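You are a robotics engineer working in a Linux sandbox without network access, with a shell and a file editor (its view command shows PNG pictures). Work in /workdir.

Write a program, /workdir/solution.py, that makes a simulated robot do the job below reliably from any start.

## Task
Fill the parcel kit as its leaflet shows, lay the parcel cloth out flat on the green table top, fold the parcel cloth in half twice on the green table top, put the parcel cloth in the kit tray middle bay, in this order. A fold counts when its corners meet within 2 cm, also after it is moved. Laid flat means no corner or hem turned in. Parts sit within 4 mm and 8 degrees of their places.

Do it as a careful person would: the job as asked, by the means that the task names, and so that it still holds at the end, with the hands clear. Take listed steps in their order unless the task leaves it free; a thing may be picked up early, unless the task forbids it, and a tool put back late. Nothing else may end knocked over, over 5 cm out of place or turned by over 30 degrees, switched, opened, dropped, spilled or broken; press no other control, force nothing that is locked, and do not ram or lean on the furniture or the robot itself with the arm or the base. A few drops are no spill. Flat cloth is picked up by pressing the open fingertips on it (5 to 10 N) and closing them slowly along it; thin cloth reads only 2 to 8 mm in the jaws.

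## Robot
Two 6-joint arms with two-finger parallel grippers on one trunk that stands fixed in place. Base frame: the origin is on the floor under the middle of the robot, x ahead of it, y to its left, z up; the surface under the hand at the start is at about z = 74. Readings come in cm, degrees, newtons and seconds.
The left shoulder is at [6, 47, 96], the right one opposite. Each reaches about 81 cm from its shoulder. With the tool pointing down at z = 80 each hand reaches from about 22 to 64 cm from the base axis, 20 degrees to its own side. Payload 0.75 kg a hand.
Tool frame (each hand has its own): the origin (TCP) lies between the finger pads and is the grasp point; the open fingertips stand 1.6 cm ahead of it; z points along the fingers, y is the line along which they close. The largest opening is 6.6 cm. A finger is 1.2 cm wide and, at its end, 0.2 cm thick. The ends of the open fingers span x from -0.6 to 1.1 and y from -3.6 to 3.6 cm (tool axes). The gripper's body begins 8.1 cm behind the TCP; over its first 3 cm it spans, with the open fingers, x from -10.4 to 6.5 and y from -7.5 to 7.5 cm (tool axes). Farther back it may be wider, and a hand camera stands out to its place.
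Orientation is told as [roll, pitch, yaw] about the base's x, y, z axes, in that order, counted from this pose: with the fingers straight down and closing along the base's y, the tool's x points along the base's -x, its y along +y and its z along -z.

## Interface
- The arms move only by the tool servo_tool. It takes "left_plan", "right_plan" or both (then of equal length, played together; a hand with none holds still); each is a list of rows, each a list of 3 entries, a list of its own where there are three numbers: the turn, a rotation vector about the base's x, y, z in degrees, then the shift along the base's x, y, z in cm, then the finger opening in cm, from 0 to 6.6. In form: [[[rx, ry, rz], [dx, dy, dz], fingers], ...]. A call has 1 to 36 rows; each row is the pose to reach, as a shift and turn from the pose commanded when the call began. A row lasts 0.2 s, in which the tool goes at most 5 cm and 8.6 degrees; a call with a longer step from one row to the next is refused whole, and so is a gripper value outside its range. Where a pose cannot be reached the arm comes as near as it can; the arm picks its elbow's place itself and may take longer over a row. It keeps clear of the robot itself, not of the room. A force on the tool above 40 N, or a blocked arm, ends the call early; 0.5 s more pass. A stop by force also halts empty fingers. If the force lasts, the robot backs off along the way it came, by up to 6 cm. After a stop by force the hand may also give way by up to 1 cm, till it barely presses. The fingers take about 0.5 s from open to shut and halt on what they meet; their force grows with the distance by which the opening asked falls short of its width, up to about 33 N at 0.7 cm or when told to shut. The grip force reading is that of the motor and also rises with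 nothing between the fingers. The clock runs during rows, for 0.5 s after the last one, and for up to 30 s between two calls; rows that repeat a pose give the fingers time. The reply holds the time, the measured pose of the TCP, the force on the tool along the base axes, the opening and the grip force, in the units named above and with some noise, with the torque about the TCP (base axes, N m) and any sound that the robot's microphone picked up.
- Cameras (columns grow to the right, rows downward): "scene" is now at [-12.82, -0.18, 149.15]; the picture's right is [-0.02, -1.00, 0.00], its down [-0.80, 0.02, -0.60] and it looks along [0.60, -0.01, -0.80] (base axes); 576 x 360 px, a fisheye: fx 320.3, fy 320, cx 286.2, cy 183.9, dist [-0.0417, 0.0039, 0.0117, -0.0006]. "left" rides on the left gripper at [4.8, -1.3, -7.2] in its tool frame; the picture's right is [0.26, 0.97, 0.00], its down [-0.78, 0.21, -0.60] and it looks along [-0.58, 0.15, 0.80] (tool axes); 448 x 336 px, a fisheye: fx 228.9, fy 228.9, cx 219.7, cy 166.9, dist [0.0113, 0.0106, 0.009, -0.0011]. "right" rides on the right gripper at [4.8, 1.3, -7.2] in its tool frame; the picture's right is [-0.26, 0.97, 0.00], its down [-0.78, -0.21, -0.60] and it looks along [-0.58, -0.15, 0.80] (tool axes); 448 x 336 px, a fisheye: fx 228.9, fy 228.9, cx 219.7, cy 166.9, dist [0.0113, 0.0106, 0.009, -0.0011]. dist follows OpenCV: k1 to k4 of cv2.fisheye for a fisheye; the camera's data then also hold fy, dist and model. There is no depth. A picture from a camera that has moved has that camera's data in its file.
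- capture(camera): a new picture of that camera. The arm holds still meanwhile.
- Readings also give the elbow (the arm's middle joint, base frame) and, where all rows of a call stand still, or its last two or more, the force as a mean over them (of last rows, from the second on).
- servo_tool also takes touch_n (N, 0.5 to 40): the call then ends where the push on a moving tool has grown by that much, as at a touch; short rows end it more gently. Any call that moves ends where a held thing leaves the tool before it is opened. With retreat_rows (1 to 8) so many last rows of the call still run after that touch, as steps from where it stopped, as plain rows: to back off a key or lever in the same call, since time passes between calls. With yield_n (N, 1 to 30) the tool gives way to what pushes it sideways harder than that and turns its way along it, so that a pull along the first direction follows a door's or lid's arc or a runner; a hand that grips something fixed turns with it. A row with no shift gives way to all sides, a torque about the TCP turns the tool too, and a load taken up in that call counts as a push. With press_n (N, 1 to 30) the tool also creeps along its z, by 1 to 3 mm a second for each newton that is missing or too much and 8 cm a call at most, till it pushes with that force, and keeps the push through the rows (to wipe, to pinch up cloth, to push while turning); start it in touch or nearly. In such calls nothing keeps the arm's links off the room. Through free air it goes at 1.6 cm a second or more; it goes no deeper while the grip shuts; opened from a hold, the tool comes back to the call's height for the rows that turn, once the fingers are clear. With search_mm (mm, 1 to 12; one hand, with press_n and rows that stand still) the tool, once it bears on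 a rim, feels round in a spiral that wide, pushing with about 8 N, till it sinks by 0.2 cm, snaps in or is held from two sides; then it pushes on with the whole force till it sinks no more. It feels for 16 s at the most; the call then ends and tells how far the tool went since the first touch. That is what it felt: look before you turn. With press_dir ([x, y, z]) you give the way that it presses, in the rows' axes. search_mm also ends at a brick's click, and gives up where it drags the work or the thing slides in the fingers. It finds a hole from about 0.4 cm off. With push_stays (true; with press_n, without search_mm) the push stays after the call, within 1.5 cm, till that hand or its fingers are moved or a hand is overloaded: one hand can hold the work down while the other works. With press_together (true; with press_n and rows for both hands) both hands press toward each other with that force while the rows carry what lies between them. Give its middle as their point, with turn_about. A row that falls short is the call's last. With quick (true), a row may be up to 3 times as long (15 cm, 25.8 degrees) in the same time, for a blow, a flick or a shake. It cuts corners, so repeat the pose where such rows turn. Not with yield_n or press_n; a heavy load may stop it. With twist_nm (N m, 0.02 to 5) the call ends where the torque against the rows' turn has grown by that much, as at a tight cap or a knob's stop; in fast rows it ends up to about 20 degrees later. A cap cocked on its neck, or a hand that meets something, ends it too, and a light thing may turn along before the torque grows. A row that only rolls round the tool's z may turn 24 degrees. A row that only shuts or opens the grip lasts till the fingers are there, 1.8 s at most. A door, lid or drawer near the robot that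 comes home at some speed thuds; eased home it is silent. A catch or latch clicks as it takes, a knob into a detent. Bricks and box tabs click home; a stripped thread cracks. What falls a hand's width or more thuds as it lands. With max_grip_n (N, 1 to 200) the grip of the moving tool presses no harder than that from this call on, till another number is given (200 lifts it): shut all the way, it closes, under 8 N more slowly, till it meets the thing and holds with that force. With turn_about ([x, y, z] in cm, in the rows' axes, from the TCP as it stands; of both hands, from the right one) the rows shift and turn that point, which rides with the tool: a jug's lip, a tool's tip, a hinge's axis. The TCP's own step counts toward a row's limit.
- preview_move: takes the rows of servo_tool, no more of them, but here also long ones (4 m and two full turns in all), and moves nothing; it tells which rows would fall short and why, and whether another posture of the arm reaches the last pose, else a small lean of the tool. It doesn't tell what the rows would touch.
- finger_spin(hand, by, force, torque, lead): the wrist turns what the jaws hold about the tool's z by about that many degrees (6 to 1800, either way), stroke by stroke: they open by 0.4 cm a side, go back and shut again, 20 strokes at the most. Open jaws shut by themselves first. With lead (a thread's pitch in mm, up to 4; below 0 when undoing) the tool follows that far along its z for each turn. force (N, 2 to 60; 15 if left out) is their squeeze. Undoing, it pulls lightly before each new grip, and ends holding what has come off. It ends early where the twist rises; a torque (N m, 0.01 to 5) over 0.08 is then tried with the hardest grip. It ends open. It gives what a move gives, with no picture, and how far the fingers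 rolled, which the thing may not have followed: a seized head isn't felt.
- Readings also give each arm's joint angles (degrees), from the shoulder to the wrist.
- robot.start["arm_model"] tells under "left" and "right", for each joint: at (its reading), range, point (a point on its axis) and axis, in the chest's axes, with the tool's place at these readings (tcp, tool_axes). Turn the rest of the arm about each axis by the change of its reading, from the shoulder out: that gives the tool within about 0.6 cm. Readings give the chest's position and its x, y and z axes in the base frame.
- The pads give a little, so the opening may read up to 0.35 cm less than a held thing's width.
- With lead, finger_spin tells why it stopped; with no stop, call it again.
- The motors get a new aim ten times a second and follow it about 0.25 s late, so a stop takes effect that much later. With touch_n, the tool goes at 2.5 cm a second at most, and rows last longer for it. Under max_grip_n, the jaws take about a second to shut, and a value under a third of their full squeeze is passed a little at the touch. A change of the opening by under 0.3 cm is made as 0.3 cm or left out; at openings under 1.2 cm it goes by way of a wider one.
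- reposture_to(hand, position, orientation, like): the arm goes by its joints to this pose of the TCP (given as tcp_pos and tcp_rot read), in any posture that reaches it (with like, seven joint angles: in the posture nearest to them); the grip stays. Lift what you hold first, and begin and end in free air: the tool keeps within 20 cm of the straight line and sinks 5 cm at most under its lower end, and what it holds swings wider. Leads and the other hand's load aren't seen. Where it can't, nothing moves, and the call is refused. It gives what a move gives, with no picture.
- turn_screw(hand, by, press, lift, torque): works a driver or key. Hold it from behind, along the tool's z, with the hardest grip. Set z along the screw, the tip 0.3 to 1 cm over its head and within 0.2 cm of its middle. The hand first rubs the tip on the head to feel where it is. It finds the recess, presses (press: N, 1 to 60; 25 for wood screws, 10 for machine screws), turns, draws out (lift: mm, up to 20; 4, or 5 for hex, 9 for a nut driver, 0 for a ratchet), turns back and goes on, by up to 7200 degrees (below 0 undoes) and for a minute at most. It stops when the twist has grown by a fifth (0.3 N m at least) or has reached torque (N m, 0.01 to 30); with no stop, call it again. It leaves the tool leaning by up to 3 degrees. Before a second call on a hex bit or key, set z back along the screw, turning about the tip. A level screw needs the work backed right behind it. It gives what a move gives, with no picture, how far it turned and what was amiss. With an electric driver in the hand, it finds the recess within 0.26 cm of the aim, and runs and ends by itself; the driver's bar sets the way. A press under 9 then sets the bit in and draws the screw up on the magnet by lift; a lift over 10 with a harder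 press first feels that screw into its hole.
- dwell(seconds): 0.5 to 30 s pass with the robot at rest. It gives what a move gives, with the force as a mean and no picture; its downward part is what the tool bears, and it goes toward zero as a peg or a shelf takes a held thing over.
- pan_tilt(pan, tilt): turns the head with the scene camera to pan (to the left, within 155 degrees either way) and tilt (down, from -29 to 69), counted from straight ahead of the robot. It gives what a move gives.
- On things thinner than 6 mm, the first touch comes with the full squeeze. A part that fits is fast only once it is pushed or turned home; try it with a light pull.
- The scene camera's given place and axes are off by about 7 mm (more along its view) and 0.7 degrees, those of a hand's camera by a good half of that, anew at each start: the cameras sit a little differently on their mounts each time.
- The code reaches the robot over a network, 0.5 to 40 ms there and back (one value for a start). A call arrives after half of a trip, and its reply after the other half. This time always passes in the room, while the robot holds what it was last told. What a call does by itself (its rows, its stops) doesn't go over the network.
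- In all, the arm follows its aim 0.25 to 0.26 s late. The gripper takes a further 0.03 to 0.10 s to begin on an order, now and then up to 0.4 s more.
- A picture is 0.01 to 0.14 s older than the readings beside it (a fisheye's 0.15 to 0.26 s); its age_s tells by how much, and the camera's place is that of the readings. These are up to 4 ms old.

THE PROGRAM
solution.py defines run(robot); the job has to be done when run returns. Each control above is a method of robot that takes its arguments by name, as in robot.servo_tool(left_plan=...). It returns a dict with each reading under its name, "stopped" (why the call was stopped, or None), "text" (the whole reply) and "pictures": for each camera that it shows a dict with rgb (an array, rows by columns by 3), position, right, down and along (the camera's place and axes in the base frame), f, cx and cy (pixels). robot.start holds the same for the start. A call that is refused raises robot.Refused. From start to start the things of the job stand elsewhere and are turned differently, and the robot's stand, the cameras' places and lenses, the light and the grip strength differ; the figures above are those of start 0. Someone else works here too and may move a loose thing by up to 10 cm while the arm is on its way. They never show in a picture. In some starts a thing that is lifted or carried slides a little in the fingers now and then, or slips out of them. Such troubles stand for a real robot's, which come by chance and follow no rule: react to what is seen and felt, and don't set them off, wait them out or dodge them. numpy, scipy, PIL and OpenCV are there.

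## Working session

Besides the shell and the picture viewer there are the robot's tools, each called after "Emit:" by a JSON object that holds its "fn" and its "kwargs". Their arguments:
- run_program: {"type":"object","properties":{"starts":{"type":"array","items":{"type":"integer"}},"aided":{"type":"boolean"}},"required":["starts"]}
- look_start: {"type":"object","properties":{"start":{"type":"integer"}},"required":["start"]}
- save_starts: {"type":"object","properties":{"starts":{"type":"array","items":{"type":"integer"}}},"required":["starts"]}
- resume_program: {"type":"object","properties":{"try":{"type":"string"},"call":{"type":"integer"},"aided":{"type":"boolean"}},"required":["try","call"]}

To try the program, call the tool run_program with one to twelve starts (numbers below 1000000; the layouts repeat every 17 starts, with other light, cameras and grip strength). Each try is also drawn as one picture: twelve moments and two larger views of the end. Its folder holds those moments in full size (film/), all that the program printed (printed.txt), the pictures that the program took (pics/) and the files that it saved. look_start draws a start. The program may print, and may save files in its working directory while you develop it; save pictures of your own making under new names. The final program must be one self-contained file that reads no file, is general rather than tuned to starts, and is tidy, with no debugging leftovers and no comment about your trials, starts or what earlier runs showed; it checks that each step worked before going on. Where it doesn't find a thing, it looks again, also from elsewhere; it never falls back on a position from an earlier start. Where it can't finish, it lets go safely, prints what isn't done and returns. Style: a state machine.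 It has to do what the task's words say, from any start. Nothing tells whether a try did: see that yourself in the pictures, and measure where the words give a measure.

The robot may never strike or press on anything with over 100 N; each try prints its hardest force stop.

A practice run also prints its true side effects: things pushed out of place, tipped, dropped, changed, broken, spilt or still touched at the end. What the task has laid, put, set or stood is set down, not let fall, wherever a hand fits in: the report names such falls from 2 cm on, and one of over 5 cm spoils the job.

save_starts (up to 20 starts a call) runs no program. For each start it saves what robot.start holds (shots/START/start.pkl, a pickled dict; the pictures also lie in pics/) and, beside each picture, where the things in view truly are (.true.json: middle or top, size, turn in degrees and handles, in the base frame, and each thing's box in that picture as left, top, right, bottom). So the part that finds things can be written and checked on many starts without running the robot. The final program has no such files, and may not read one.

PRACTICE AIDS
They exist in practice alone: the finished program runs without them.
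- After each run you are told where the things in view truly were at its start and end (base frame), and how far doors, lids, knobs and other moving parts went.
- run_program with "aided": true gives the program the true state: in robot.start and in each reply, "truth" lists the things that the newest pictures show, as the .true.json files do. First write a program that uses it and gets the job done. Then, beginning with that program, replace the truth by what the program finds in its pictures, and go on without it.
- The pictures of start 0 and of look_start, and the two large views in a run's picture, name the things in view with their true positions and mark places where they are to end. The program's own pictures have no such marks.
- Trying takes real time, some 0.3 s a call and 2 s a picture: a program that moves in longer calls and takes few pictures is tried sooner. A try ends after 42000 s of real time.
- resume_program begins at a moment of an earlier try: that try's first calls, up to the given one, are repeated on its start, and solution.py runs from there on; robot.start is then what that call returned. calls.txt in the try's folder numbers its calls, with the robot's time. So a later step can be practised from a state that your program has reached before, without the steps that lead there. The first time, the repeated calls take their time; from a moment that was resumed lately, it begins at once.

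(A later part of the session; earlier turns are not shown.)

```bash
cd /workdir; cat src/h_cloth.py
```

```text
# ---------------------------------------------------------------- laying out, folding and stowing the cloth

class Cloth:
    """Spreads the cloth by its corners, folds it twice, and lays it in the tray.

    It is folded from far to near, then from right to left, so its four corners end at the near left.
    """

    SIZES = ((SHORT, LONG), (LONG, SHORT / 2), (LONG / 2, SHORT / 2))
    DUTIES = ("the cloth is not laid flat", "its first fold is not made", "its second fold is not made",
              "it is not in the middle bay")

    def __init__(self, rig, finder):
        self.rig, self.finder = rig, finder
        self.hands = Hands(rig, finder.cloth)
        self.outline = self.expected = self.tail = self.pinched = None
        self.spans = []
        self.rounds = self.folds = self.misses = self.stage = 0
        self.smoothed = False

    @property
    def board(self):
        """Where the leaflet begins, behind the place for the cloth."""
        return apply(self.finder.leaflet.T, [[0, -LEAFLET.WIDTH / 2, 0], [0, 8, 0]])[:, 0].min()

    @property
    def wall(self):
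        """Where the tray begins, to the right of the place for the cloth."""
        return apply(self.finder.tray.T, TRAY.pieces()[0])[:, 1].max()

    # ------------------------------------------------------------ looking

    def picture(self, arm=None):
        view = self.rig.picture(arm)
        for thing in (self.finder.leaflet, self.finder.tray):
            for piece in thing.shape.pieces():
                view.hide(apply(thing.T, piece), 2)
        dbg.view(self, view)  # DBG
        return view

    def seen(self, *views):
        return Outline(views, self.finder.front)

    def expect(self, middle, one, other):
        """Notes a rectangle as the place where the cloth should now be."""
        shares = mesh(*[np.linspace(-0.54, 0.54, 7)] * 2)
        points = (middle + shares[np.abs(shares).max(1) > 0.5] @ (one, other))[:, :2]
        self.expected = np.maximum(points, (self.finder.front + 0.8, -np.inf))

    def look(self):
        """Looks at the cloth from both sides, and again wherever its border was hidden."""
        rig, finder = self.rig, self.finder
        points, self.expected = self.expected, None
        for arm in rig.arms:
            arm.grip = OPEN
        if points is None:
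            rig.park(*rig.arms)
            finder.overview()
            points = self.seen(self.picture()).rim[::10]
        middle, views = points.mean(0), []
        wanted = {arm: points[np.sign(arm.shoulder[1]) * (points - middle)[:, 1] > -3] for arm in rig.arms}
        for distance in (36, 30, 38):
            goals = {arm: rig.viewpoint(arm, on_table((own.min(0) + own.max(0)) / 2), distance,
                                        pitches=(-15, -30, -45, 0), points=on_table(own)) for arm, own in wanted.items()}
            goals = {arm: T for arm, T in goals.items() if T is not None}
            crowded = len(goals) == 2 and apart(*(arm.balls(T, OPEN) for arm, T in goals.items())) < 4
            for group in [{arm: T} for arm, T in goals.items()] if crowded else [goals]:
                rig.go_all(({rig.other(arm): rig.other(arm).park for arm in group} if crowded else {}) | group)
                views += [self.picture(arm) for arm in group]
            scene = self.picture()
            self.outline = self.seen(scene, *views)
            hidden = self.outline.rim[~self.outline.sure]
            if len(hidden) < 12:
                break
            hidden = hidden[norm(hidden - hidden[len(hidden) // 2]) < 15]
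            wanted = {min(rig.arms, key=lambda arm: norm(arm.shoulder[:2] - hidden.mean(0))): hidden}
        finder.cloth.shape, finder.cloth.T = Heap(self.outline.chart, self.outline.mask), np.eye(4)
        dbg.outline(self, [scene] + views)  # DBG

    def approach(self, grabs, poses):
        """Brings the hands over their pinches, makes sure that the cloth still lies as it did, and gives their views."""
        self.hands.hover({arm: shifted(T, -grabs[arm].draw) for arm, T in poses.items()},
                         {arm: grab.opening for arm, grab in grabs.items()})
        views = {arm: self.picture(arm) for arm in grabs}
        now = self.seen(*views.values())
        inner = cv2.erode(np.uint8(self.outline.mask), np.ones((7, 7))) > 0
        gone = (inner & (now.seen > 0) & (now.values < 0.2)).sum() * Outline.STEP ** 2
        log('gone', gone)  # DBG
        if gone > 15:
            raise Retry("the cloth has been moved")
        return views

    def offset(self, view, ear, reach):
        """How far from an ear's supposed tip the view shows its outermost edges to meet; nothing, if not within reach."""
        try:
            now = Outline([view], self.finder.front, ear.tip)
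        except Retry:
            return np.zeros(3)
        axes = np.array([ear.along, ear.across])
        rim, tip = (on_table(now.rim[now.sure]) - ear.tip) @ axes.T, np.zeros(2)
        for radius in (reach + 3, 4.5):
            near = rim[norm(rim - tip) < radius]
            if len(near) < 20:
                return np.zeros(3)
            tip = np.percentile(near, 10, axis=0)
        log('offset', ear.tip[:2], tip, len(near), norm(near - tip).min())  # DBG
        return tip @ axes * (norm(tip) < reach and norm(near - tip).min() < 1.8)

    def inspect(self):
        """Tells the step that the cloth is ready for."""
        self.look()
        size, flat = self.SIZES[self.folds], self.folds == 0
        if flat and not self.smoothed and not self.outline.fault(size, 2.2, 3.5, False):
            return "smooth"
        fault = self.outline.fault(size, *((1.2, 2.2), (2.4, 3.5), (2.8, 3.5))[self.folds], flat)
        if fault and self.folds and dbg.V.get('go on'): log('FAULT', fault); fault = None  # DBG
        if fault:
            print(f"the cloth is not {'flat' if flat else 'folded well'} yet: {fault}")
            self.folds = self.misses = 0
        self.stage = 0 if fault else self.folds + 1
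        return "spread" if fault else ("fold", "fold over", "stow")[self.folds]

    # ------------------------------------------------------------ spreading

    def pairs(self):
        """Pairs of corners, the most promising first: those that look most like the ends of a long hem."""
        found, last = [], np.array(self.spans[-2:])
        short = 0.25 if self.spans and last[-1] < 32.5 else 1.0 if len(last) == 2 and (abs(last - 36) < 4).all() else 0.6
        for a, b in itertools.combinations(self.outline.corners()[:7], 2):
            share, angle = self.outline.between(a.point, b.point), abs(wrap(a.inward - b.inward))
            adjacent, long = expit(28 * (0.39 - share)), expit(60 * share - 0.06 * angle - 10)
            value = 0.1 + adjacent * (long + short * (1 - long))
            for corner in (a, b):
                value *= np.interp(corner.score, (0, 0.1, 0.2, 0.4, 0.55), (0.3, 0.45, 0.7, 1.1, 1.25))
                if self.tail is not None and (corner.point - self.outline.middle) @ self.tail > 4:
                    value *= 1.25
            if self.tail is not None and last[-1] >= 40:
                value *= 1 if sum(norm(self.pinched - corner.point).min() < 8 for corner in (a, b)) == 1 else 0.1
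            if 17 < norm(b.point - a.point) < LONG + 2.5:
                found.append((value, a, b))
        return sorted(found, key=lambda entry: -entry[0])

    @staticmethod
    def corner_grab(corner):
        return Grab(corner.point + 2.3 * turn(2, corner.inward)[:, 0], corner.inward + 90, 4.4,
                    slack=30 if corner.score > 0.2 else 45)

    def lift_plan(self, corners):
        """The grabs that bring two corners up side by side, and to which side the cloth will trail from them."""
        left, right = self.rig.arms
        grabs = {arm: self.corner_grab(corner) for arm, corner in corners.items()}
        line, middle = grabs[left].point - grabs[right].point, (grabs[left].point + grabs[right].point) / 2
        body = sum(c.score * turn(2, c.inward)[:, 0] for c in corners.values()) + 0.02 * (self.outline.middle - middle)
        sense, swivel = np.sign(np.cross(body, line)[2]), wrap(90 - heading(line))
        shares = np.array([0, 0.33, 0.66, 1])
        centres = middle + shares[:, None] * (on_table((36, 6)) - middle) + (7 + 25 * shares[:, None]) * Z
        for arm, side in ((left, 1), (right, -1)):
            spin = np.clip(wrap(90 - 90 * sense - 45 * side * sense - corners[arm].inward - swivel), -50, 50)
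            grabs[arm].stops = [*(centres + side * 0.46 * turn(2, shares * swivel) @ line),
                                on_table((35 - 12 * sense, 9 + 18 * side), 1)]
            grabs[arm].spins = np.r_[shares, 1] * (swivel + spin)
        return grabs, sense

    def choose(self):
        """The best pair of corners that the hands can take: grabs, plan and side; None if there is none."""
        left, right = self.rig.arms
        pairs, ease, options = self.pairs(), {}, []
        least = 0.18 if norm(self.outline.middle - on_table((36, 5))) > 13 else 0
        for value, a, b in pairs:
            for corners in ({left: a, right: b}, {left: b, right: a}):
                for key in corners.items():
                    if key not in ease:
                        ease[key] = self.hands.ease(key[0], self.corner_grab(key[1]))
                if unit(corners[left].point - corners[right].point)[1] > -0.45 and value > least * pairs[0][0]:
                    options.append((sum(ease[key] for key in corners.items()) / 6 - np.log(value), corners))
        for cost, corners in sorted(options, key=lambda entry: entry[0])[:6]:
            if np.isfinite(cost):
                grabs, sense = self.lift_plan(corners)
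                effort, plan = self.hands.plan(grabs)
                log('pair', cost, effort, sense, [(a.name, c.point[:2], c.inward, c.score) for a, c in corners.items()])  # DBG
                if plan:
                    return grabs, plan, sense
        return None

    def hang(self, tips):
        """How far the cloth hangs down between the hands."""
        view, drops = self.picture(), np.arange(45, 15, -0.5)
        points = np.linspace(*tips, 15)[:, None] - drops[:, None] * Z
        covered = (sample(view.covered(), view.pixel(points)) * view.sees(points)).mean(0) > 0.25
        log('hang', drops[covered.argmax()], covered.any())  # DBG
        return np.clip(drops[covered.argmax()] - 1 if covered.any() else SHORT - 3, 24, LONG - 3)

    def spread(self):
        """Lifts two corners, stretches the cloth between them and lays it down trailing."""
        hands = self.hands
        self.rounds += 1
        choice = self.choose()
        if not choice or self.rounds % 8 == 0:
            return "fetch"
        grabs, plan, sense = choice
        self.approach(grabs, plan[0])
        hands.take(grabs, plan[0], dict.fromkeys(grabs, 0.12))
        self.finder.cloth.T, self.smoothed = None, False
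        hands.carry(plan[1:-1], 2.5)
        self.lay_out(hands.stretch(plan[-2]), sense)
        return "inspect"

    def lay_out(self, span, sense):
        """Lays down the cloth that hangs between the hands, trailing from them along x with this sense."""
        rig, hands, front = self.rig, self.hands, self.finder.front
        sides = dict(zip(rig.arms, (Y, -Y)))
        length = SHORT - 3 if span < 40 else 23.0
        if span <= 32.5:
            hands.carry(hands.onward({arm: [on_table((35, 4), 44) + span / 2 * side] for arm, side in sides.items()}), 2.5)
            length = self.hang([apply(arm.tcp, PAD) for arm in rig.arms])
        depth = min(length + 3, SHORT)
        least = front + (1.3 if front < 20 else 2.5)
        near = np.clip(self.board - SHORT - 4.4, least, max(23, least)) + (SHORT - depth) / 2
        drag = np.clip(self.board - 0.5 - near - depth if sense > 0 else near - 17.8, 2.0, 5)
        for smoothing, back, aside in itertools.product((True, False), (0, 1.5, 3.5), (0, -2.5, 3)):
            middle = on_table((near + depth / 2, max(9.3 if span > 32.5 else 6, self.wall + 8 + span / 2) + aside))
            end = middle - sense * (depth / 2 - 3 - back) * X
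            way = trailing(end, sense * X, length, drag, length + 3 - depth)
            way = way if smoothing else np.vstack([way, end + 0.8 * Z])
            draws = {arm: 1.5 * (sense * X - side) for arm, side in sides.items()}
            landings = {arm: Grab(end + span / 2 * side - draws[arm], upright_yaw(arm.tcp) + 90, 4.6, draws[arm], 30)
                        for arm, side in sides.items() if smoothing}
            plan = hands.onward({arm: way + span / 2 * side for arm, side in sides.items()}, landings)
            if plan:
                break
        log('lay', span, sense, near, length, smoothing, back, aside, plan and list(plan[-1].values()))  # DBG
        if landings:
            hands.lay(landings, plan)
        else:
            hands.carry(plan)
            hands.release(rig.arms)
        self.tail, self.pinched = sense * X, end + np.outer((0.5, -0.5), span * Y)
        self.spans.append(span)
        self.expect(middle, X * depth, Y * max(span + 6, 34))

    def smooth(self):
        """Wipes out the corners that were pinched, and any other that is not sharp."""
        hands, quad = self.hands, self.outline.quad()
        sharp = [corner.point for corner in self.outline.corners() if corner.score > 0.3]
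        self.smoothed, self.expected = True, self.outline.rim[::10]
        for row in np.split(np.argsort(quad[:, 0]), 2):
            ears = {}
            for arm, k in zip(self.rig.arms, row[np.argsort(-quad[row, 1])]):
                if (all(norm(point - quad[k]) > 1.2 for point in sharp)
                        or self.tail is not None and norm(self.pinched - quad[k]).min() < 9):
                    sides = unit(quad[k - 3] - quad[k]), unit(quad[k - 1] - quad[k])
                    options = [Ear(quad[k], *sides, angle, (0, 0)).pinch(OPEN, -3) for angle in (45, 30, 60)]
                    costs = [hands.ease(arm, grab) + 1.5 * bool(number) for number, grab in enumerate(options)]
                    log('smooth', arm.name, quad[k][:2], costs)  # DBG
                    if np.isfinite(min(costs)):
                        ears[arm] = options[np.argmin(costs)]
            plan = ears and hands.plan(ears)[1]
            if plan:
                hands.hover(plan[0], dict.fromkeys(ears, 0.9))
                hands.wipe(ears, plan[0])
        return "inspect"

    def fetch(self):
        """Brings the cloth within reach of both hands, or shakes it up, by taking it with one."""
        hands, options = self.hands, []
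        middle, shake = self.outline.middle, self.rounds % 8 == 0
        for corner, arm in itertools.product(self.outline.corners()[:7], self.rig.arms):
            grab = self.corner_grab(corner)
            lead = unit(on_table((36, 3)) - middle)
            end = on_table((36, 3), 1) + 9 * lead
            grab.stops = [grab.point + 6 * Z, *([on_table((33, 3 - 8 * arm.sign), 44)] * shake), end + 6 * Z, end]
            grab.spins = np.zeros(len(grab.stops))
            options.append((hands.ease(arm, grab) / 3 - 3 * unit(corner.point - middle) @ lead - corner.score, arm, grab))
        for _, arm, grab in sorted(options, key=lambda entry: entry[0])[:6]:
            plan = hands.plan({arm: grab})[1]
            if plan:
                log('fetch', arm.name, grab.point, grab.stops[-1])  # DBG
                self.approach({arm: grab}, plan[0])
                hands.take({arm: grab}, plan[0], {arm: 0.12})
                self.finder.cloth.T = self.tail = None
                hands.carry(plan[1:], 2.5)
                hands.release([arm])
                return "inspect"
        raise Retry("no hand reaches the cloth")

    def put_down(self):
        """After a mishap: lowers what the hands still hold onto the middle of the table, and frees them."""
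        rig, hands = self.rig, self.hands
        arms, self.expected = hands.holding, None
        for arm in rig.arms:
            if arm not in arms:
                rig.fingers({arm: max(arm.width, 3.0)})
                rig.rise(arm)
        if len(arms) == 1:
            rig.park(rig.other(arms[0]))
        tips = np.array([apply(arm.tcp, PAD) for arm in arms])
        if arms and (tips[:, 2].max() > TABLE + 4 or tips[:, 1].max() < self.wall):
            middle, height = tips.mean(0), tips[:, 2].max() - TABLE
            offsets = (tips - middle) * (1, 1, 0)
            offsets *= 15 / max(15, norm(offsets[0]))
            lifts = [on_table(middle, 36), on_table((38, 2), 36)] * int(middle[1] < self.wall + 5)
            for x, y in ((29, 6), (33, 9), (27, 0), (36, 3)):
                way = np.array((lifts or [on_table((42, y), min(height, 36))])
                               + [on_table((x + 7, y), min(height, 36) / 2 + 1), on_table((x, y), 1)])
                plan = hands.onward({arm: way + offset for arm, offset in zip(arms, offsets)})
                if plan:
                    hands.carry(plan)
                    break
            self.tail = None
        if arms:
            hands.release(arms)

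    # ------------------------------------------------------------ folding

    def crease_grabs(self, ends, tips):
        """The grabs that lift the cloth by the crease between its ends, and trail its hems to the place for their tips."""
        across, hang = unit(ends[0] - ends[1]), (SHORT - 5.5) / 2
        swivel, half, end = wrap(90 - heading(across)), norm(ends[0] - ends[1]) / 2 - 2.8, tips + (hang + 0.5) * X
        way = np.vstack([trailing(end, -X, hang, 5) + 0.3 * Z, end + 0.7 * Z])
        middle, grabs = ends.mean(0) - 0.33 * np.cross(across, Z), {}
        for arm, sense in zip(self.rig.arms, (1, -1)):
            grab = grabs[arm] = Grab(middle + sense * half * across, heading(across) + 90, 5.5)
            grab.stops = np.vstack([grab.point + (hang + 5) * Z, way + sense * half * Y])
            grab.spins = swivel * np.r_[0, np.ones(len(way))]
        return grabs

    def fold(self):
        """Pinches the cloth at both ends of the crease, lifts it so that it hangs double, and lays it down trailing."""
        hands, quad = self.hands, self.outline.quad()
        middles = (quad + np.roll(quad, -1, 0)) / 2
        ends = max((middles[::2], middles[1::2]), key=lambda ends: norm(ends[0] - ends[1]))
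        for x, y in itertools.product((0, 1.5, -1.5), (13.5, 11.5)):
            tips = on_table((max(28.5, self.finder.front + 5.5) + x, y))
            grabs = self.crease_grabs(ends[np.argsort(-ends[:, 1])], tips)
            cost, plan = hands.plan(grabs)
            log('fold way', ends[:, :2].round(1).tolist(), tips[:2], cost)  # DBG
            if plan:
                break
        else:
            print("the hands do not reach the crease")
            return "spread"
        self.approach(grabs, plan[0])
        dbg.status('before fold')  # DBG
        hands.take(grabs, plan[0], dict.fromkeys(grabs, 0.12))
        self.finder.cloth.T = self.tail = None
        hands.carry(plan[1:3], 2.0)
        self.rig.call("dwell", seconds=0.5)
        hands.carry(plan[3:], 1.5)
        hands.loosen(grabs, 3.0, 0.1 * Z, 2.5 * (X + Z))
        self.expect(tips + SHORT / 4 * X, SHORT / 2 * X, LONG * Y)
        self.folds = 1
        return "inspect"

    def fold_over(self):
        """Lifts the strip's right end with both hands, and turns it over onto the left end, which it draws near."""
        rig, hands, quad = self.rig, self.hands, self.outline.quad()
        start, end = (row[np.argsort(row[:, 0])] for row in np.split(quad[np.argsort(quad[:, 1])], 2))
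        along = unit(end[1] - start[1])
        across = np.cross(along, Z)
        ears = {rig.left: Ear(start[0], along, across, 0, (-0.65, 1.5)), rig.right: Ear(start[1], along, -across, 0, (-0.6, 1.6))}
        grabs = {arm: ear.pinch(4.6, 1.2) for arm, ear in ears.items()}
        arc = np.array([(-22.5, 22), (-18.5, 19), (-9, 13), (-3, 5.5), (0, 1.5)]) @ (along, Z)
        for y in max(5, self.wall + 24.5) + np.array([0, 1.5, -1.5]):
            move = (y - grabs[rig.left].shut[1]) * along
            for grab in grabs.values():
                grab.stops, grab.spins = grab.shut + np.vstack([3 * along + 6 * Z, move + arc]), np.zeros(6)
            cost, plan = hands.plan(grabs)
            log('fold over way', start[:, :2].round(1).tolist(), y, cost, plan and list(plan[0].values()))  # DBG
            if plan:
                break
        else:
            print("the hands do not reach the end of the folded cloth")
            self.folds = 0
            return "spread"
        views = self.approach(grabs, plan[0])
        poses = {arm: shifted(T, self.offset(views[arm], ears[arm], 2.5)) for arm, T in plan[0].items()}
        dbg.quick(self, 'before')  # DBG
        hands.take(grabs, poses, dict.fromkeys(grabs, 0.24))
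        dbg.quick(self, 'taken', rig.left)  # DBG
        self.finder.cloth.T = None
        hands.carry(plan[1:-1], 2.2)
        tail = Ear(start[0] + move + 7.7 * along, -along, across, 0, (0, 0))
        corner = tail.tip + self.offset(self.picture(rig.left), tail, 4)
        dbg.quick(self, 'aim', None, corner)  # DBG
        pads = {arm: apply(arm.tcp, PAD) * (1, 1, 0) for arm in grabs}
        goal = on_table(corner - 3.95 * along + 1.9 * across, 1.5) - pads[rig.left]
        hands.carry(hands.onward({arm: [pad + goal + 1.5 * Z, pad + goal] for arm, pad in pads.items()}), 1.0)
        hands.loosen(grabs, 2.4, 1.2 * along, along + 3 * Z)
        dbg.quick(self, 'folded', rig.left)  # DBG
        self.expect(corner - LONG / 4 * along + SHORT / 4 * across, LONG / 2 * along, SHORT / 2 * across)
        self.folds, self.misses = 2, 0
        grabs = {rig.left: Ear(corner + 0.4 * Z, -along, across, 0, (-0.35, 1.9)).pinch(OPEN, -2)}
        plan = hands.plan(grabs)[1]
        if plan:
            rig.slide(rig.right, shifted(rig.right.tcp, 4 * Z - 10 * Y))
            hands.wipe(grabs, plan[0])
        return "inspect"

    # ------------------------------------------------------------ stowing

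    def berths(self, along):
        """Where the packet's middle is to lie, and the turns that set its long side along the bay."""
        tray = self.finder.tray.T
        return [(apply(tray, (TRAY.FLOOR + 0.2) * Z), wrap(heading(sense * tray[:, 0]) - heading(along))) for sense in (1, -1)]

    def packet_grab(self, ear, quad, place, swivel):
        """The grab across the ear that holds its four corners together, and trails the packet to its place."""
        grab, middle = Grab(ear.at(5.2), heading(ear.way) + 90, OPEN), quad.mean(0)
        grab = dbg.V['grab'](ear) if 'grab' in dbg.V else grab  # DBG
        R, away = turn(2, swivel), unit(middle - grab.shut)
        hang, end = ((quad - grab.shut) @ away).max(), place + R @ (grab.shut - middle + 0.7 * away)
        way = np.vstack([trailing(end, R @ away, hang, 1.0), end + 0.6 * Z])
        high = [on_table(point, hang + 13) for point in (middle, (middle + way[0]) / 2, way[0])]
        grab.stops = np.array([grab.shut + 4 * away + 8 * Z, grab.shut + 8 * away + (hang + 5) * Z, *high, *way])
        grab.spins = swivel * np.r_[0, 0, 0.2, 0.6, np.ones(len(way) + 1)]
        if 'dress' in dbg.V: dbg.V['dress'](grab, R @ ear.way)  # DBG
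        return grab

    def left_behind(self, arm, ear):
        """Whether a layer still lies at an ear that this hand has lifted."""
        view = self.picture(arm)
        points = ear.start + mesh(np.linspace(0.3, 2.5, 8), np.linspace(0.3, 2.5, 8)) @ (ear.along, ear.across)
        share = (sample(view.covered(), view.pixel(points)) * view.sees(points)).mean()
        log('behind', share, view.sees(points).mean()); dbg.quick(self, 's-lifted'); share = dbg.behind(ear.tip, self.folds, share)  # DBG
        return share > 0.3

    def stow(self):
        """Takes the packet by its four corners, trails it into the middle bay, and pats the corners down."""
        rig, hands, finder, arm = self.rig, self.hands, self.finder, self.rig.right
        finder.follow(finder.tray, rig.picture())
        quad = self.outline.quad()
        k = (quad @ (X - Y)).argmin()
        across, along = unit(np.array(sorted((quad[k - 1] - quad[k], quad[k - 3] - quad[k]), key=norm)))
        ear, options = Ear(quad[k], along, across, 45, (0, 0)), []
        for place, swivel in self.berths(along):
            grab = self.packet_grab(ear, quad, place, swivel)
            cost, plan = hands.plan({arm: grab})
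            log('stow way', swivel, cost)  # DBG
            options.append((cost + abs(swivel) / 180 + 3 * (turn(2, swivel) @ ear.way)[0], plan, grab, turn(2, swivel)))
        _, plan, grab, R = min(options, key=lambda entry: entry[0])
        if not plan:
            raise Retry("the right hand cannot take the packet to the tray")
        log('stow', quad[k], grab.point, grab.closing, [plan[0][arm], plan[-1][arm]])  # DBG
        view = self.approach({arm: grab}, plan[0])[arm]
        poses = {arm: shifted(plan[0][arm], self.offset(view, ear, 2.5))}
        dbg.quick(self, 's-before')  # DBG
        hands.take({arm: grab}, poses, {arm: 0.3}, 10)
        hands.carry(plan[1:2])
        if self.left_behind(arm, ear):
            print("a layer of the cloth was left behind")
            hands.lay({arm: grab}, [poses])
            self.expected, self.misses = self.outline.rim[::10], self.misses + 1
            return "inspect"
        finder.cloth.T = None
        hands.carry(plan[2:6], 2.6)
        dbg.quick(self, 's-hanging', arm)  # DBG
        hands.carry(plan[6:], 1.6)
        dbg.quick(self, 's-landed', arm)  # DBG
        if 'let go' in dbg.V: return dbg.V['let go'](self, grab, R @ ear.way, grab.stops[-1] + R @ (ear.tip - grab.shut))  # DBG
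        hands.loosen([arm], 4.0, 0.1 * Z, -3.5 * arm.tcp[:3, 2])
        dbg.quick(self, 's-opened', arm)  # DBG
        self.pat(arm, grab.stops[-1] + R @ (ear.at(2.4) - grab.shut) - 0.3 * Z, heading(R @ ear.way))
        dbg.quick(self, 's-patted', arm)  # DBG
        return "check"

    def pat(self, arm, point, closing):
        plan = self.hands.plan({arm: Grab(point, closing, 0.9, slack=45)})[1]
        if plan:
            self.rig.glide({arm: [shifted(plan[0][arm], 4.5 * Z)]}, 1.5, openings={arm: 0.9})
            self.hands.press(plan[0], 6)
            self.hands.lift([arm], 9)

    def check(self):
        """Looks whether the packet lies in the middle bay, inside its walls."""
        rig, tray = self.rig, self.finder.tray
        floor = apply(tray.T, mesh(np.linspace(-7, 7, 15), np.linspace(-5, 5, 11), [TRAY.FLOOR + 1]))
        walls = apply(tray.T, TRAY.lines[np.abs(TRAY.lines[:, 1]) < 10, :3])
        rig.right.grip = OPEN
        goal = rig.viewpoint(rig.right, pos(tray.T), 28, pitches=(-30, -15, -45, 0), points=walls)
        if goal is not None:
            rig.go(rig.right, goal)
        view = rig.picture(rig.right)
        filled, covered = ((sample(view.share("cloth", "white", "tinted"), view.pixel(points)) > 0.5)[view.sees(points)]
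                           for points in (floor, walls))
        log('check', filled.sum(), len(filled), covered.sum(), len(covered)); dbg.view(self, view, 'check'); dbg.quick(self, 'stowed')  # DBG
        if filled.sum() < 0.4 * len(filled) + 1:
            raise Retry("the packet is not in the middle bay")
        self.stage = len(self.DUTIES)
        return "finish"
```

```bash
cd /workdir; cat src/e_outline.py src/z_job.py dev/e10.py
```

```text
# ---------------------------------------------------------------- seeing the cloth

LONG, SHORT = 41.5, 29.1


class Corner:
    """A tip of the cloth's outline, the heading into the cloth there, and how like a free corner it is."""

    def __init__(self, point, inward, score):
        self.point, self.inward, self.score = on_table(point), inward, score


class Outline:
    """What some views show of the cloth on the table, or of its part about a spot."""

    STEP = 0.2

    def __init__(self, views, front, spot=None):
        low, high = ((0, -48), (front + 58, 40)) if spot is None else (spot[:2] - 10, spot[:2] + 10)
        chart = self.chart = Chart((max(low[0], front + 0.3), low[1]), high, self.STEP)
        total, weights = 0, 1e-6
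        for view in views:
            values, seen = chart.draw(view, view.covered(), TABLE + 0.15)
            weight = seen * (view.lens[0] / norm(on_table(chart.xy) - view.eye)) ** 2 * (4 - 3 * values)
            total, weights = total + weight * values, weights + weight
        self.values, self.seen = np.float32(total / weights), np.uint8(weights > 1e-3)
        if low[0] < front + 0.3 and len(self.values) > 8:
            self.values[:7] = np.minimum(self.values[:7], cv2.dilate(self.values[7:8], np.ones((1, 9))))
        self.mask = largest(cv2.morphologyEx(np.uint8(self.values > 0.5), cv2.MORPH_OPEN, np.ones((3, 3))), 3)
        self.area = self.mask.sum() * self.STEP ** 2
        if self.area < (25 if spot is None else 5):
            raise Retry("the cloth is not in view")
        cells = cv2.findContours(np.uint8(self.mask), cv2.RETR_EXTERNAL, cv2.CHAIN_APPROX_NONE)[0][0][:, 0, ::-1]
        rim = chart.place(np.vstack([cells, cells[:1]]))
        arcs = np.r_[0, np.cumsum(norm(np.diff(rim, axis=0)))]
        rim = np.stack([np.interp(np.arange(0, arcs[-1], self.STEP), arcs, column) for column in rim.T], -1)
        self.rim = sum(np.roll(rim, k, 0) for k in (-1, 0, 1)) / 3
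        self.sure = self.at(cv2.erode(self.seen, np.ones((5, 5)), borderValue=0), self.rim) > 0
        self.middle = on_table(chart.xy[self.mask].mean(0))

    def at(self, image, points):
        return sample(image, self.chart.cell(points)[..., ::-1])

    def corners(self):
        """The tips of the outline, the likeliest corners first."""
        rim, count = self.rim, len(self.rim)
        sides, bows, straights, gaps = [], [], [], []
        for sense in (1, -1):
            arcs = rim[(np.arange(count)[:, None] + sense * np.arange(4, 50)) % count]
            side = unit(arcs[:, 12:17].mean(1) - arcs[:, :3].mean(1))
            across = side[:, ::-1] * (1, -1)
            offsets = np.abs(((arcs - arcs[:, :3].mean(1)[:, None]) * across[:, None]).sum(-1))
            sides.append(side)
            bows.append(offsets[:, :18].max(1))
            straights.append(np.cumprod(offsets < 0.3 + 0.015 * np.arange(46), 1).mean(1))
            gaps.append(((rim - arcs[:, :3].mean(1)) * across).sum(-1))
        angles = np.degrees(np.arccos(np.clip((sides[0] * sides[1]).sum(-1), -1, 1)))
        inward = unit(sides[0] + sides[1])
        scores = (np.exp(-0.5 * ((angles - 88) / 16) ** 2) / (1 + (np.hypot(*bows) / 0.45) ** 2)
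                  / (1 + (np.hypot(*gaps) / 0.35) ** 2) * (0.3 + 0.7 * np.sqrt(straights[0] * straights[1])))
        scores = np.maximum(scores * (0.12 + 0.88 * self.sure), 0.04 * (1 - angles / 160))
        scores *= self.at(np.uint8(self.mask), rim + 1.5 * inward) > 0
        corners = []
        while scores.max() > 0.005:
            k = scores.argmax()
            corners.append(Corner(rim[k] - 0.15 * inward[k], heading(inward[k]), scores[k]))
            scores[norm(rim - rim[k]) < 3] = 0
        return corners

    def border(self, a, b, shares, reach):
        """How far the border lies to the right of the line from a to b, at these shares of it; nan where unseen."""
        steps = np.linspace(-reach, reach, 81)
        points = (a + shares[:, None] * (b - a))[:, None] + steps[:, None] * np.cross(unit(b - a), Z)
        values = self.at(self.values, points)
        inside = np.minimum.accumulate(np.maximum.accumulate(values[:, ::-1], 1)[:, ::-1], 1)
        known = (self.at(self.seen, points) > 0).all(1) & (inside[:, 0] > 0.9) & (inside[:, -1] < 0.1)
        return np.where(known, reach * (2 * inside.mean(1) - 1), np.nan)

    def between(self, a, b):
        """The share of the rim that lies between two points on it, the shorter way round."""
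        share = abs(norm(self.rim - a[:2]).argmin() - norm(self.rim - b[:2]).argmin()) / len(self.rim)
        return min(share, 1 - share)

    def quad(self):
        """The corners, anticlockwise, at which the outline's four straight sides meet."""
        corners = on_table(cv2.boxPoints(cv2.minAreaRect(np.float32(self.rim))))
        corners = corners[np.argsort(heading(corners - corners.mean(0)))]
        shares = np.linspace(0.12, 0.88, 30)
        for reach in (2.0, 0.8):
            lines = []
            for a, b in zip(corners, np.roll(corners, -1, 0)):
                ends = straight(shares, self.border(a, b, shares, reach))
                a, b = np.array([a, b]) + np.nan_to_num(ends)[:, None] * np.cross(unit(b - a), Z)
                lines.append(np.cross([*a[:2], 1], [*b[:2], 1]))
            meets = np.cross(np.roll(lines, 1, 0), lines)
            corners = on_table(meets[:, :2] / meets[:, 2:])
        return corners

    def fault(self, size, over, under, flat):
        """What keeps the outline from being a rectangle of this size, within these margins; None if nothing."""
        quad = self.quad()
        sides = norm(np.roll(quad, -1, 0) - quad)
        misses = sides - np.tile(sorted(size, reverse=bool(sides[0] > sides[1])), 2)
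        polygon = np.float32(quad[:, :2])
        depths = np.array([cv2.pointPolygonTest(polygon, point, True) for point in self.rim[self.sure].tolist()])
        clear = norm(self.rim[self.sure][:, None] - polygon).min(1) > 4
        sharp = [corner.point for corner in self.corners() if corner.score > 0.06]
        tips = [min((norm(point - corner) for point in sharp), default=np.inf) for corner in quad]
        log('shape', sides, 'area', self.area / np.prod(size), cv2.contourArea(polygon) / np.prod(size), 'depths', depths.min(), depths[clear].max(), 'tips', tips, 'sure', self.sure.mean())  # DBG
        if misses.max() > over or misses.min() < -under:
            return f"it measures {sides[::2].mean():.1f} by {sides[1::2].mean():.1f} cm"
        if max(-depths.min(), depths[clear].max()) > (1.6 if flat else 2.5):
            return "a side is not straight"
        if flat and max(tips) > 1.8:
            return "a corner is turned in"
        if flat and cv2.contourArea(polygon) < 0.945 * np.prod(size):
            return "it is wrinkled"
        return None


def straight(shares, values):
    """The values at shares 0 and 1 of a straight line through the known values, outliers left aside."""
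    known = np.isfinite(values)
    if known.sum() < 4:
        return np.full(2, np.nan)
    factors, values = np.stack([1 - shares, shares], -1)[known], values[known]
    ends = np.full(2, np.median(values))
    for scale in (0.6, 0.3, 0.2, 0.2):
        weights = 1 / (1 + ((values - factors @ ends) / scale) ** 2)
        ends = np.linalg.solve(factors.T * weights @ factors + 0.02 * np.array([[1, -1], [-1, 1]]), factors.T @ (weights * values))
    return ends

# ---------------------------------------------------------------- the job

class Job:
    """The state machine. Each state gives the name of the next one."""

    PATIENCE = {"kit": 20, "cloth": 46}

    def __init__(self, robot):
        self.rig = Rig(robot)
        self.finder = Finder(self.rig)
        self.kit = Kit(self.rig, self.finder)
        self.cloth = Cloth(self.rig, self.finder)
        self.calibrated = False
        self.views = []

    @property
    def carrier(self):
        return next((arm for arm in self.rig.arms[::-1] if arm.load), None)

    @property
    def progress(self):
        return sum(slot.thing is not None for slot in self.kit.slots) + self.cloth.stage

    def wake(self):
        rig = self.rig
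        rig.call("pan_tilt", pan=-3, tilt=52)
        rig.must({arm: arm.line(arm.tcp, pose(pos(arm.tcp) * (0, 1, 0) + (28, 0, 106), DOWN)) for arm in rig.arms})
        rig.park(*rig.arms)
        return "calibrate"

    def calibrate(self):
        self.finder.overview()
        snap('scene', self.finder.scene)  # DBG
        self.views = self.finder.calibrate()
        self.calibrated = True
        return "survey"

    def survey(self):
        self.finder.look_around(self.views)
        for t in self.finder.parts: log(t.shape.name, t.T, dbg.truth(t) if t.T is not None else '')  # DBG
        self.views = []
        return "take"

    def take(self):
        return self.kit.take() if self.kit.slot else "inspect"

    def pass_on(self):
        self.kit.pass_block()
        return "seat"

    def set_down(self):
        self.kit.set_down(self.carrier)
        return "take"

    def seat(self):
        self.kit.seat()
        return "take"

    def inspect(self):
        return self.cloth.inspect()

    def spread(self):
        return self.cloth.spread()

    def smooth(self):
        return self.cloth.smooth()

    def fetch(self):
        return self.cloth.fetch()

    def fold(self):
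        return self.cloth.fold()

    def fold_over(self):
        return self.cloth.fold_over()

    def stow(self):
        return self.cloth.stow()

    def check(self):
        return self.cloth.check()

    def regain(self):
        """Lays down whatever of the cloth the hands still hold."""
        self.cloth.put_down()
        return "inspect"

    def recover(self):
        """Frees the hands, looks at everything anew, and goes back to the step that is due."""
        rig, finder, kit = self.rig, self.finder, self.kit
        for arm in rig.arms[::-1]:
            if arm.load and not holds(arm, arm.load.shape):
                if rig.other(arm).load is None:
                    arm.load.T = arm.tcp @ arm.held
                    finder.lose(arm.load)
                arm.load = None
        if rig.left.load and rig.right.load:
            kit.let_go(rig.left, OPEN, 8)
        for arm in rig.arms:
            if not arm.load and arm.grip < 1:
                rig.fingers({arm: OPEN})
            rig.rise(arm)
        if not self.calibrated:
            rig.park(*rig.arms)
            return "calibrate"
        if not self.carrier:
            kit.check_slot()
        rig.park(*rig.arms)
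        tray = finder.tray.T
        finder.refresh(finder.overview())
        snap('recover', finder.scene)  # DBG
        if not self.carrier:
            finder.look_around([finder.scene], (False, True), finder.trace)
            return "take"
        arm, thing = self.carrier, self.carrier.load
        moved = norm(pos(finder.tray.T) - pos(tray)) > 1
        crowded = kit.staging(arm, thing, arm.held, kit.free_spots(thing))[1] is None
        if thing.standing and thing.shape is kit.slot.shape and (moved or crowded):
            return "seat" if arm is rig.right else "pass on" if isinstance(thing.shape, Block) else "set down"
        return "set down"

    def give_up(self):
        """Puts down what the hands hold, and tells what is left to do."""
        left = [f"the {slot.shape.name} is not in its place" for slot in self.kit.slots if not slot.thing]
        print("Not done:", "; ".join(left + list(Cloth.DUTIES[self.cloth.stage:])))
        for arm in self.rig.arms[::-1]:
            if arm.load:
                self.kit.abandon(arm)
        if not self.kit.slot:
            self.cloth.put_down()
        return "finish"

    def finish(self):
        for arm in self.rig.arms:
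            self.rig.rise(arm)
        self.rig.park(*self.rig.arms)
        return "done"

    STATES = {"wake": wake, "calibrate": calibrate, "survey": survey, "take": take, "pass on": pass_on,
              "set down": set_down, "seat": seat, "recover": recover, "inspect": inspect, "spread": spread,
              "smooth": smooth, "fetch": fetch, "fold": fold, "fold over": fold_over, "stow": stow,
              "check": check, "regain": regain, "give up": give_up, "finish": finish}

    def run(self, state="wake"):
        best, idle = self.progress, 0
        while state != "done":
            dbg.mark(self, state, globals())  # DBG
            try:
                state = self.STATES[state](self)
            except Retry as problem:
                print(f"{state}: {problem}")
                log('RETRY', problem)  # DBG
                state = {"give up": "finish", "finish": "done"}.get(state, "recover" if self.kit.slot else "regain")
            best, idle = max(best, self.progress), 0 if self.progress > best else idle + 1
            if idle >= self.PATIENCE["kit" if self.kit.slot else "cloth"] and state not in ("finish", "done"):
                state = "give up"


def run(robot):
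    if (again := dbg.resumed(robot, globals())): return again[0].run(again[1])  # DBG
    Job(robot).run()
# ---- dev: quick clear, truth-aimed fold-2 and stow experiments
import os, time, traceback, json
def bias(job):
    A, B = [], []
    for t in job.finder.parts:
        c = [np.array(u['centre']) for u in dbg.STATE.get('truth') or [] if u['name'] == t.shape.name]
        if t.T is not None and c:
            c = min(c, key=lambda p: norm(p - t.middle))
            if norm(c - t.middle) < 2.5: A.append(c[:2]); B.append(t.middle[:2])
    if len(A) > 3:
        A, B = np.array(A), np.array(B); a, b = A - A.mean(0), B - B.mean(0)
        ang = np.degrees(np.arctan2((a[:, 0] * b[:, 1] - a[:, 1] * b[:, 0]).sum(), (a * b).sum()))
        R = turn(2, ang); dbg.BIAS[0] = pose(np.r_[B.mean(0), 0] - R @ np.r_[A.mean(0), 0], R); log('BIAS', len(A), ang, B.mean(0) - A.mean(0))
def clear(job):
    rig, f, kit = job.rig, job.finder, job.kit; L, R = rig.arms
    todo = [t for t in [f.black, f.pink] + f.parts if t.T is not None and t.middle[0] < 64 and abs(t.middle[1] - 8) < (44 if isinstance(t.shape, Block) else 36)]
    dump = {L: pose((25, 84, 92), tool(60)), R: pose((25, -92, 92), tool(-60))}
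    for _ in range(14):
        jobs = {}
        for arm in (L, R):
            for t in sorted(todo, key=lambda t: norm(t.middle - arm.shoulder)):
                w = kit.picks(arm, t) if all(t is not o for o, _ in jobs.values()) else None
                if w and all(apart(arm.balls(w[0][1], OPEN), o.balls(T, OPEN)) > 6 for o, (_, T) in jobs.items()): jobs[arm] = (t, w[0][1]); break
        if not jobs: break
        try:
            for a, (t, T) in jobs.items(): a.grip = wide(t.shape); todo.remove(t)
            rig.go_all({a: backed(T, 6) for a, (t, T) in jobs.items()})
            rig.glide({a: [T] for a, (t, T) in jobs.items()}, 2.5); rig.fingers({a: 0 for a in jobs})
            log('clear', [(t.shape.name, a.width) for a, (t, T) in jobs.items()])
            for a, (t, T) in jobs.items(): t.T = None
            rig.glide({a: [shifted(T, 17 * Z)] for a, (t, T) in jobs.items()}, 4)
            rig.go_all({a: dump[a] for a in jobs}); rig.fingers({a: OPEN for a in jobs})
        except Retry as e:
            log('RETRY', e); rig.fingers({a: OPEN for a in rig.arms}); [rig.rise(a) for a in rig.arms]
    for slot in kit.slots: slot.thing = True
    return 'inspect'

def ticket():
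    "a number that no other start of this run has drawn"
    d = '/workdir/dev/tickets/' + os.path.basename(os.getcwd())[:3]; os.makedirs(d, exist_ok=True)
    for k in range(99):
        try: os.close(os.open(f'{d}/{k}', os.O_CREAT | os.O_EXCL)); return k
        except FileExistsError: pass
def variant(name):
    for k in ('grab', 'dress', 'let go'): dbg.V.pop(k, None)
    log('XP VARIANT', name)
    if name == 'vee':
        dbg.V['grab'] = lambda ear: Ear(ear.tip, ear.along, ear.across, 45, (1.45, 1.45)).pinch(OPEN, 1)
        def dress(grab, way): grab.stops[-1] += 0.5 * Z
        def go(c, grab, way, tip):
            arm = c.rig.right; c.hands.loosen([arm], 2.2, 0.8 * Z, -3.5 * arm.tcp[:3, 2]); dbg.quick(c, 's-opened', arm)
            c.pat(arm, grab.stops[-1] - 0.8 * Z, heading(way) + 90); dbg.quick(c, 's-patted', arm); return 'check'
        dbg.V.update({'dress': dress, 'let go': go})
    if name == 'abut':
        dbg.V['grab'] = lambda ear: Ear(ear.tip, ear.along, ear.across, 42, (-0.1, -0.1)).pinch(4.4, 3)
        def dress(grab, way):
            grab.stops[-1] += 0.7 * Z; grab.leans = 25 * np.cross(Z, -way) * np.r_[np.zeros(7), 0.2, 0.5, 0.8, 1, 1, 1][:, None]
        def go(c, grab, way, tip):
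            arm = c.rig.right; c.hands.loosen([arm], 2.4, 0.4 * Z - 0.5 * way, -3.5 * arm.tcp[:3, 2]); dbg.quick(c, 's-opened', arm)
            G = {arm: Grab(tip - 1.0 * Z + 3.6 * way, heading(way), OPEN, 3.3 * way, heel=-5)}; plan = c.hands.plan(G)[1]
            if plan: c.hands.wipe(G, plan[0]); dbg.quick(c, 's-wiped', arm)
            return 'check'
        dbg.V.update({'dress': dress, 'let go': go})
KINDS = ('across', 'vee', 'abut')
def stow(job):
    c = job.cloth
    if not hasattr(c, 'ticket'): c.ticket, c.trials = ticket(), 0
    spread = dbg.quick(c, 'packet') or 0; variant(KINDS[(c.ticket + c.trials) % 3]); c.trials += 1
    if c.trials > 2 or spread > 3.0 or time.time() - T0 > 60 * (CAP - 12): return c.stow()
    place = on_table((36, -2 + max(0, c.wall + 22)), 0.2); c.berths = lambda along: [(place, wrap(-90 - heading(along)))]
    try: n = c.stow()
    finally: del c.berths
    if n == 'check': c.expect(place, 16 * X, 22 * Y)
    return 'inspect'
def give_up(job):
    if not job.kit.slot or not job.calibrated: return job.give_up()
    job.give_up(); log('KIT SKIPPED')
    for t in job.finder.parts + [job.finder.black, job.finder.pink]:
        if t.placed: t.middle_kept = True
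    return 'clear'
CAP = 125
def run(robot):
    global T0
    if (again := dbg.resumed(robot, globals())): job, state = again
    else: job, state = Job(robot), 'wake'
    T0 = time.time(); dbg.V.update({'quick': 1, 'keep': 1, 'go on': 1, 'true behind': 1})
    def wrap_state(name, f):
        def g(job):
            if time.time() - T0 > 60 * CAP and name not in ('finish', 'check', 'stow') or name == 'spread' and time.time() - T0 > 60 * (CAP - 25):
                log('TIME UP'); dbg.status('end'); return 'done'
            try:
                n = f(job); log('did', name, 'min', (time.time() - T0) / 60)
                if name == 'survey': bias(job)
                return n
            except Retry:
                if name == 'check': log('XP failed', traceback.format_exc()[-200:]); return 'finish'
                raise
            except Exception as e:
                log('EXCEPTION', traceback.format_exc()); raise Retry('EXCEPTION ' + repr(e)[:80])
        return g
    Job.STATES = {k: wrap_state(k, f) for k, f in (Job.STATES | {'clear': clear, 'stow': stow, 'give up': give_up}).items()}
    Job.PATIENCE = {'kit': 14, 'cloth': 30}; job.run(state); log('REAL MIN', (time.time() - T0) / 60, 'cpu', time.process_time())
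```

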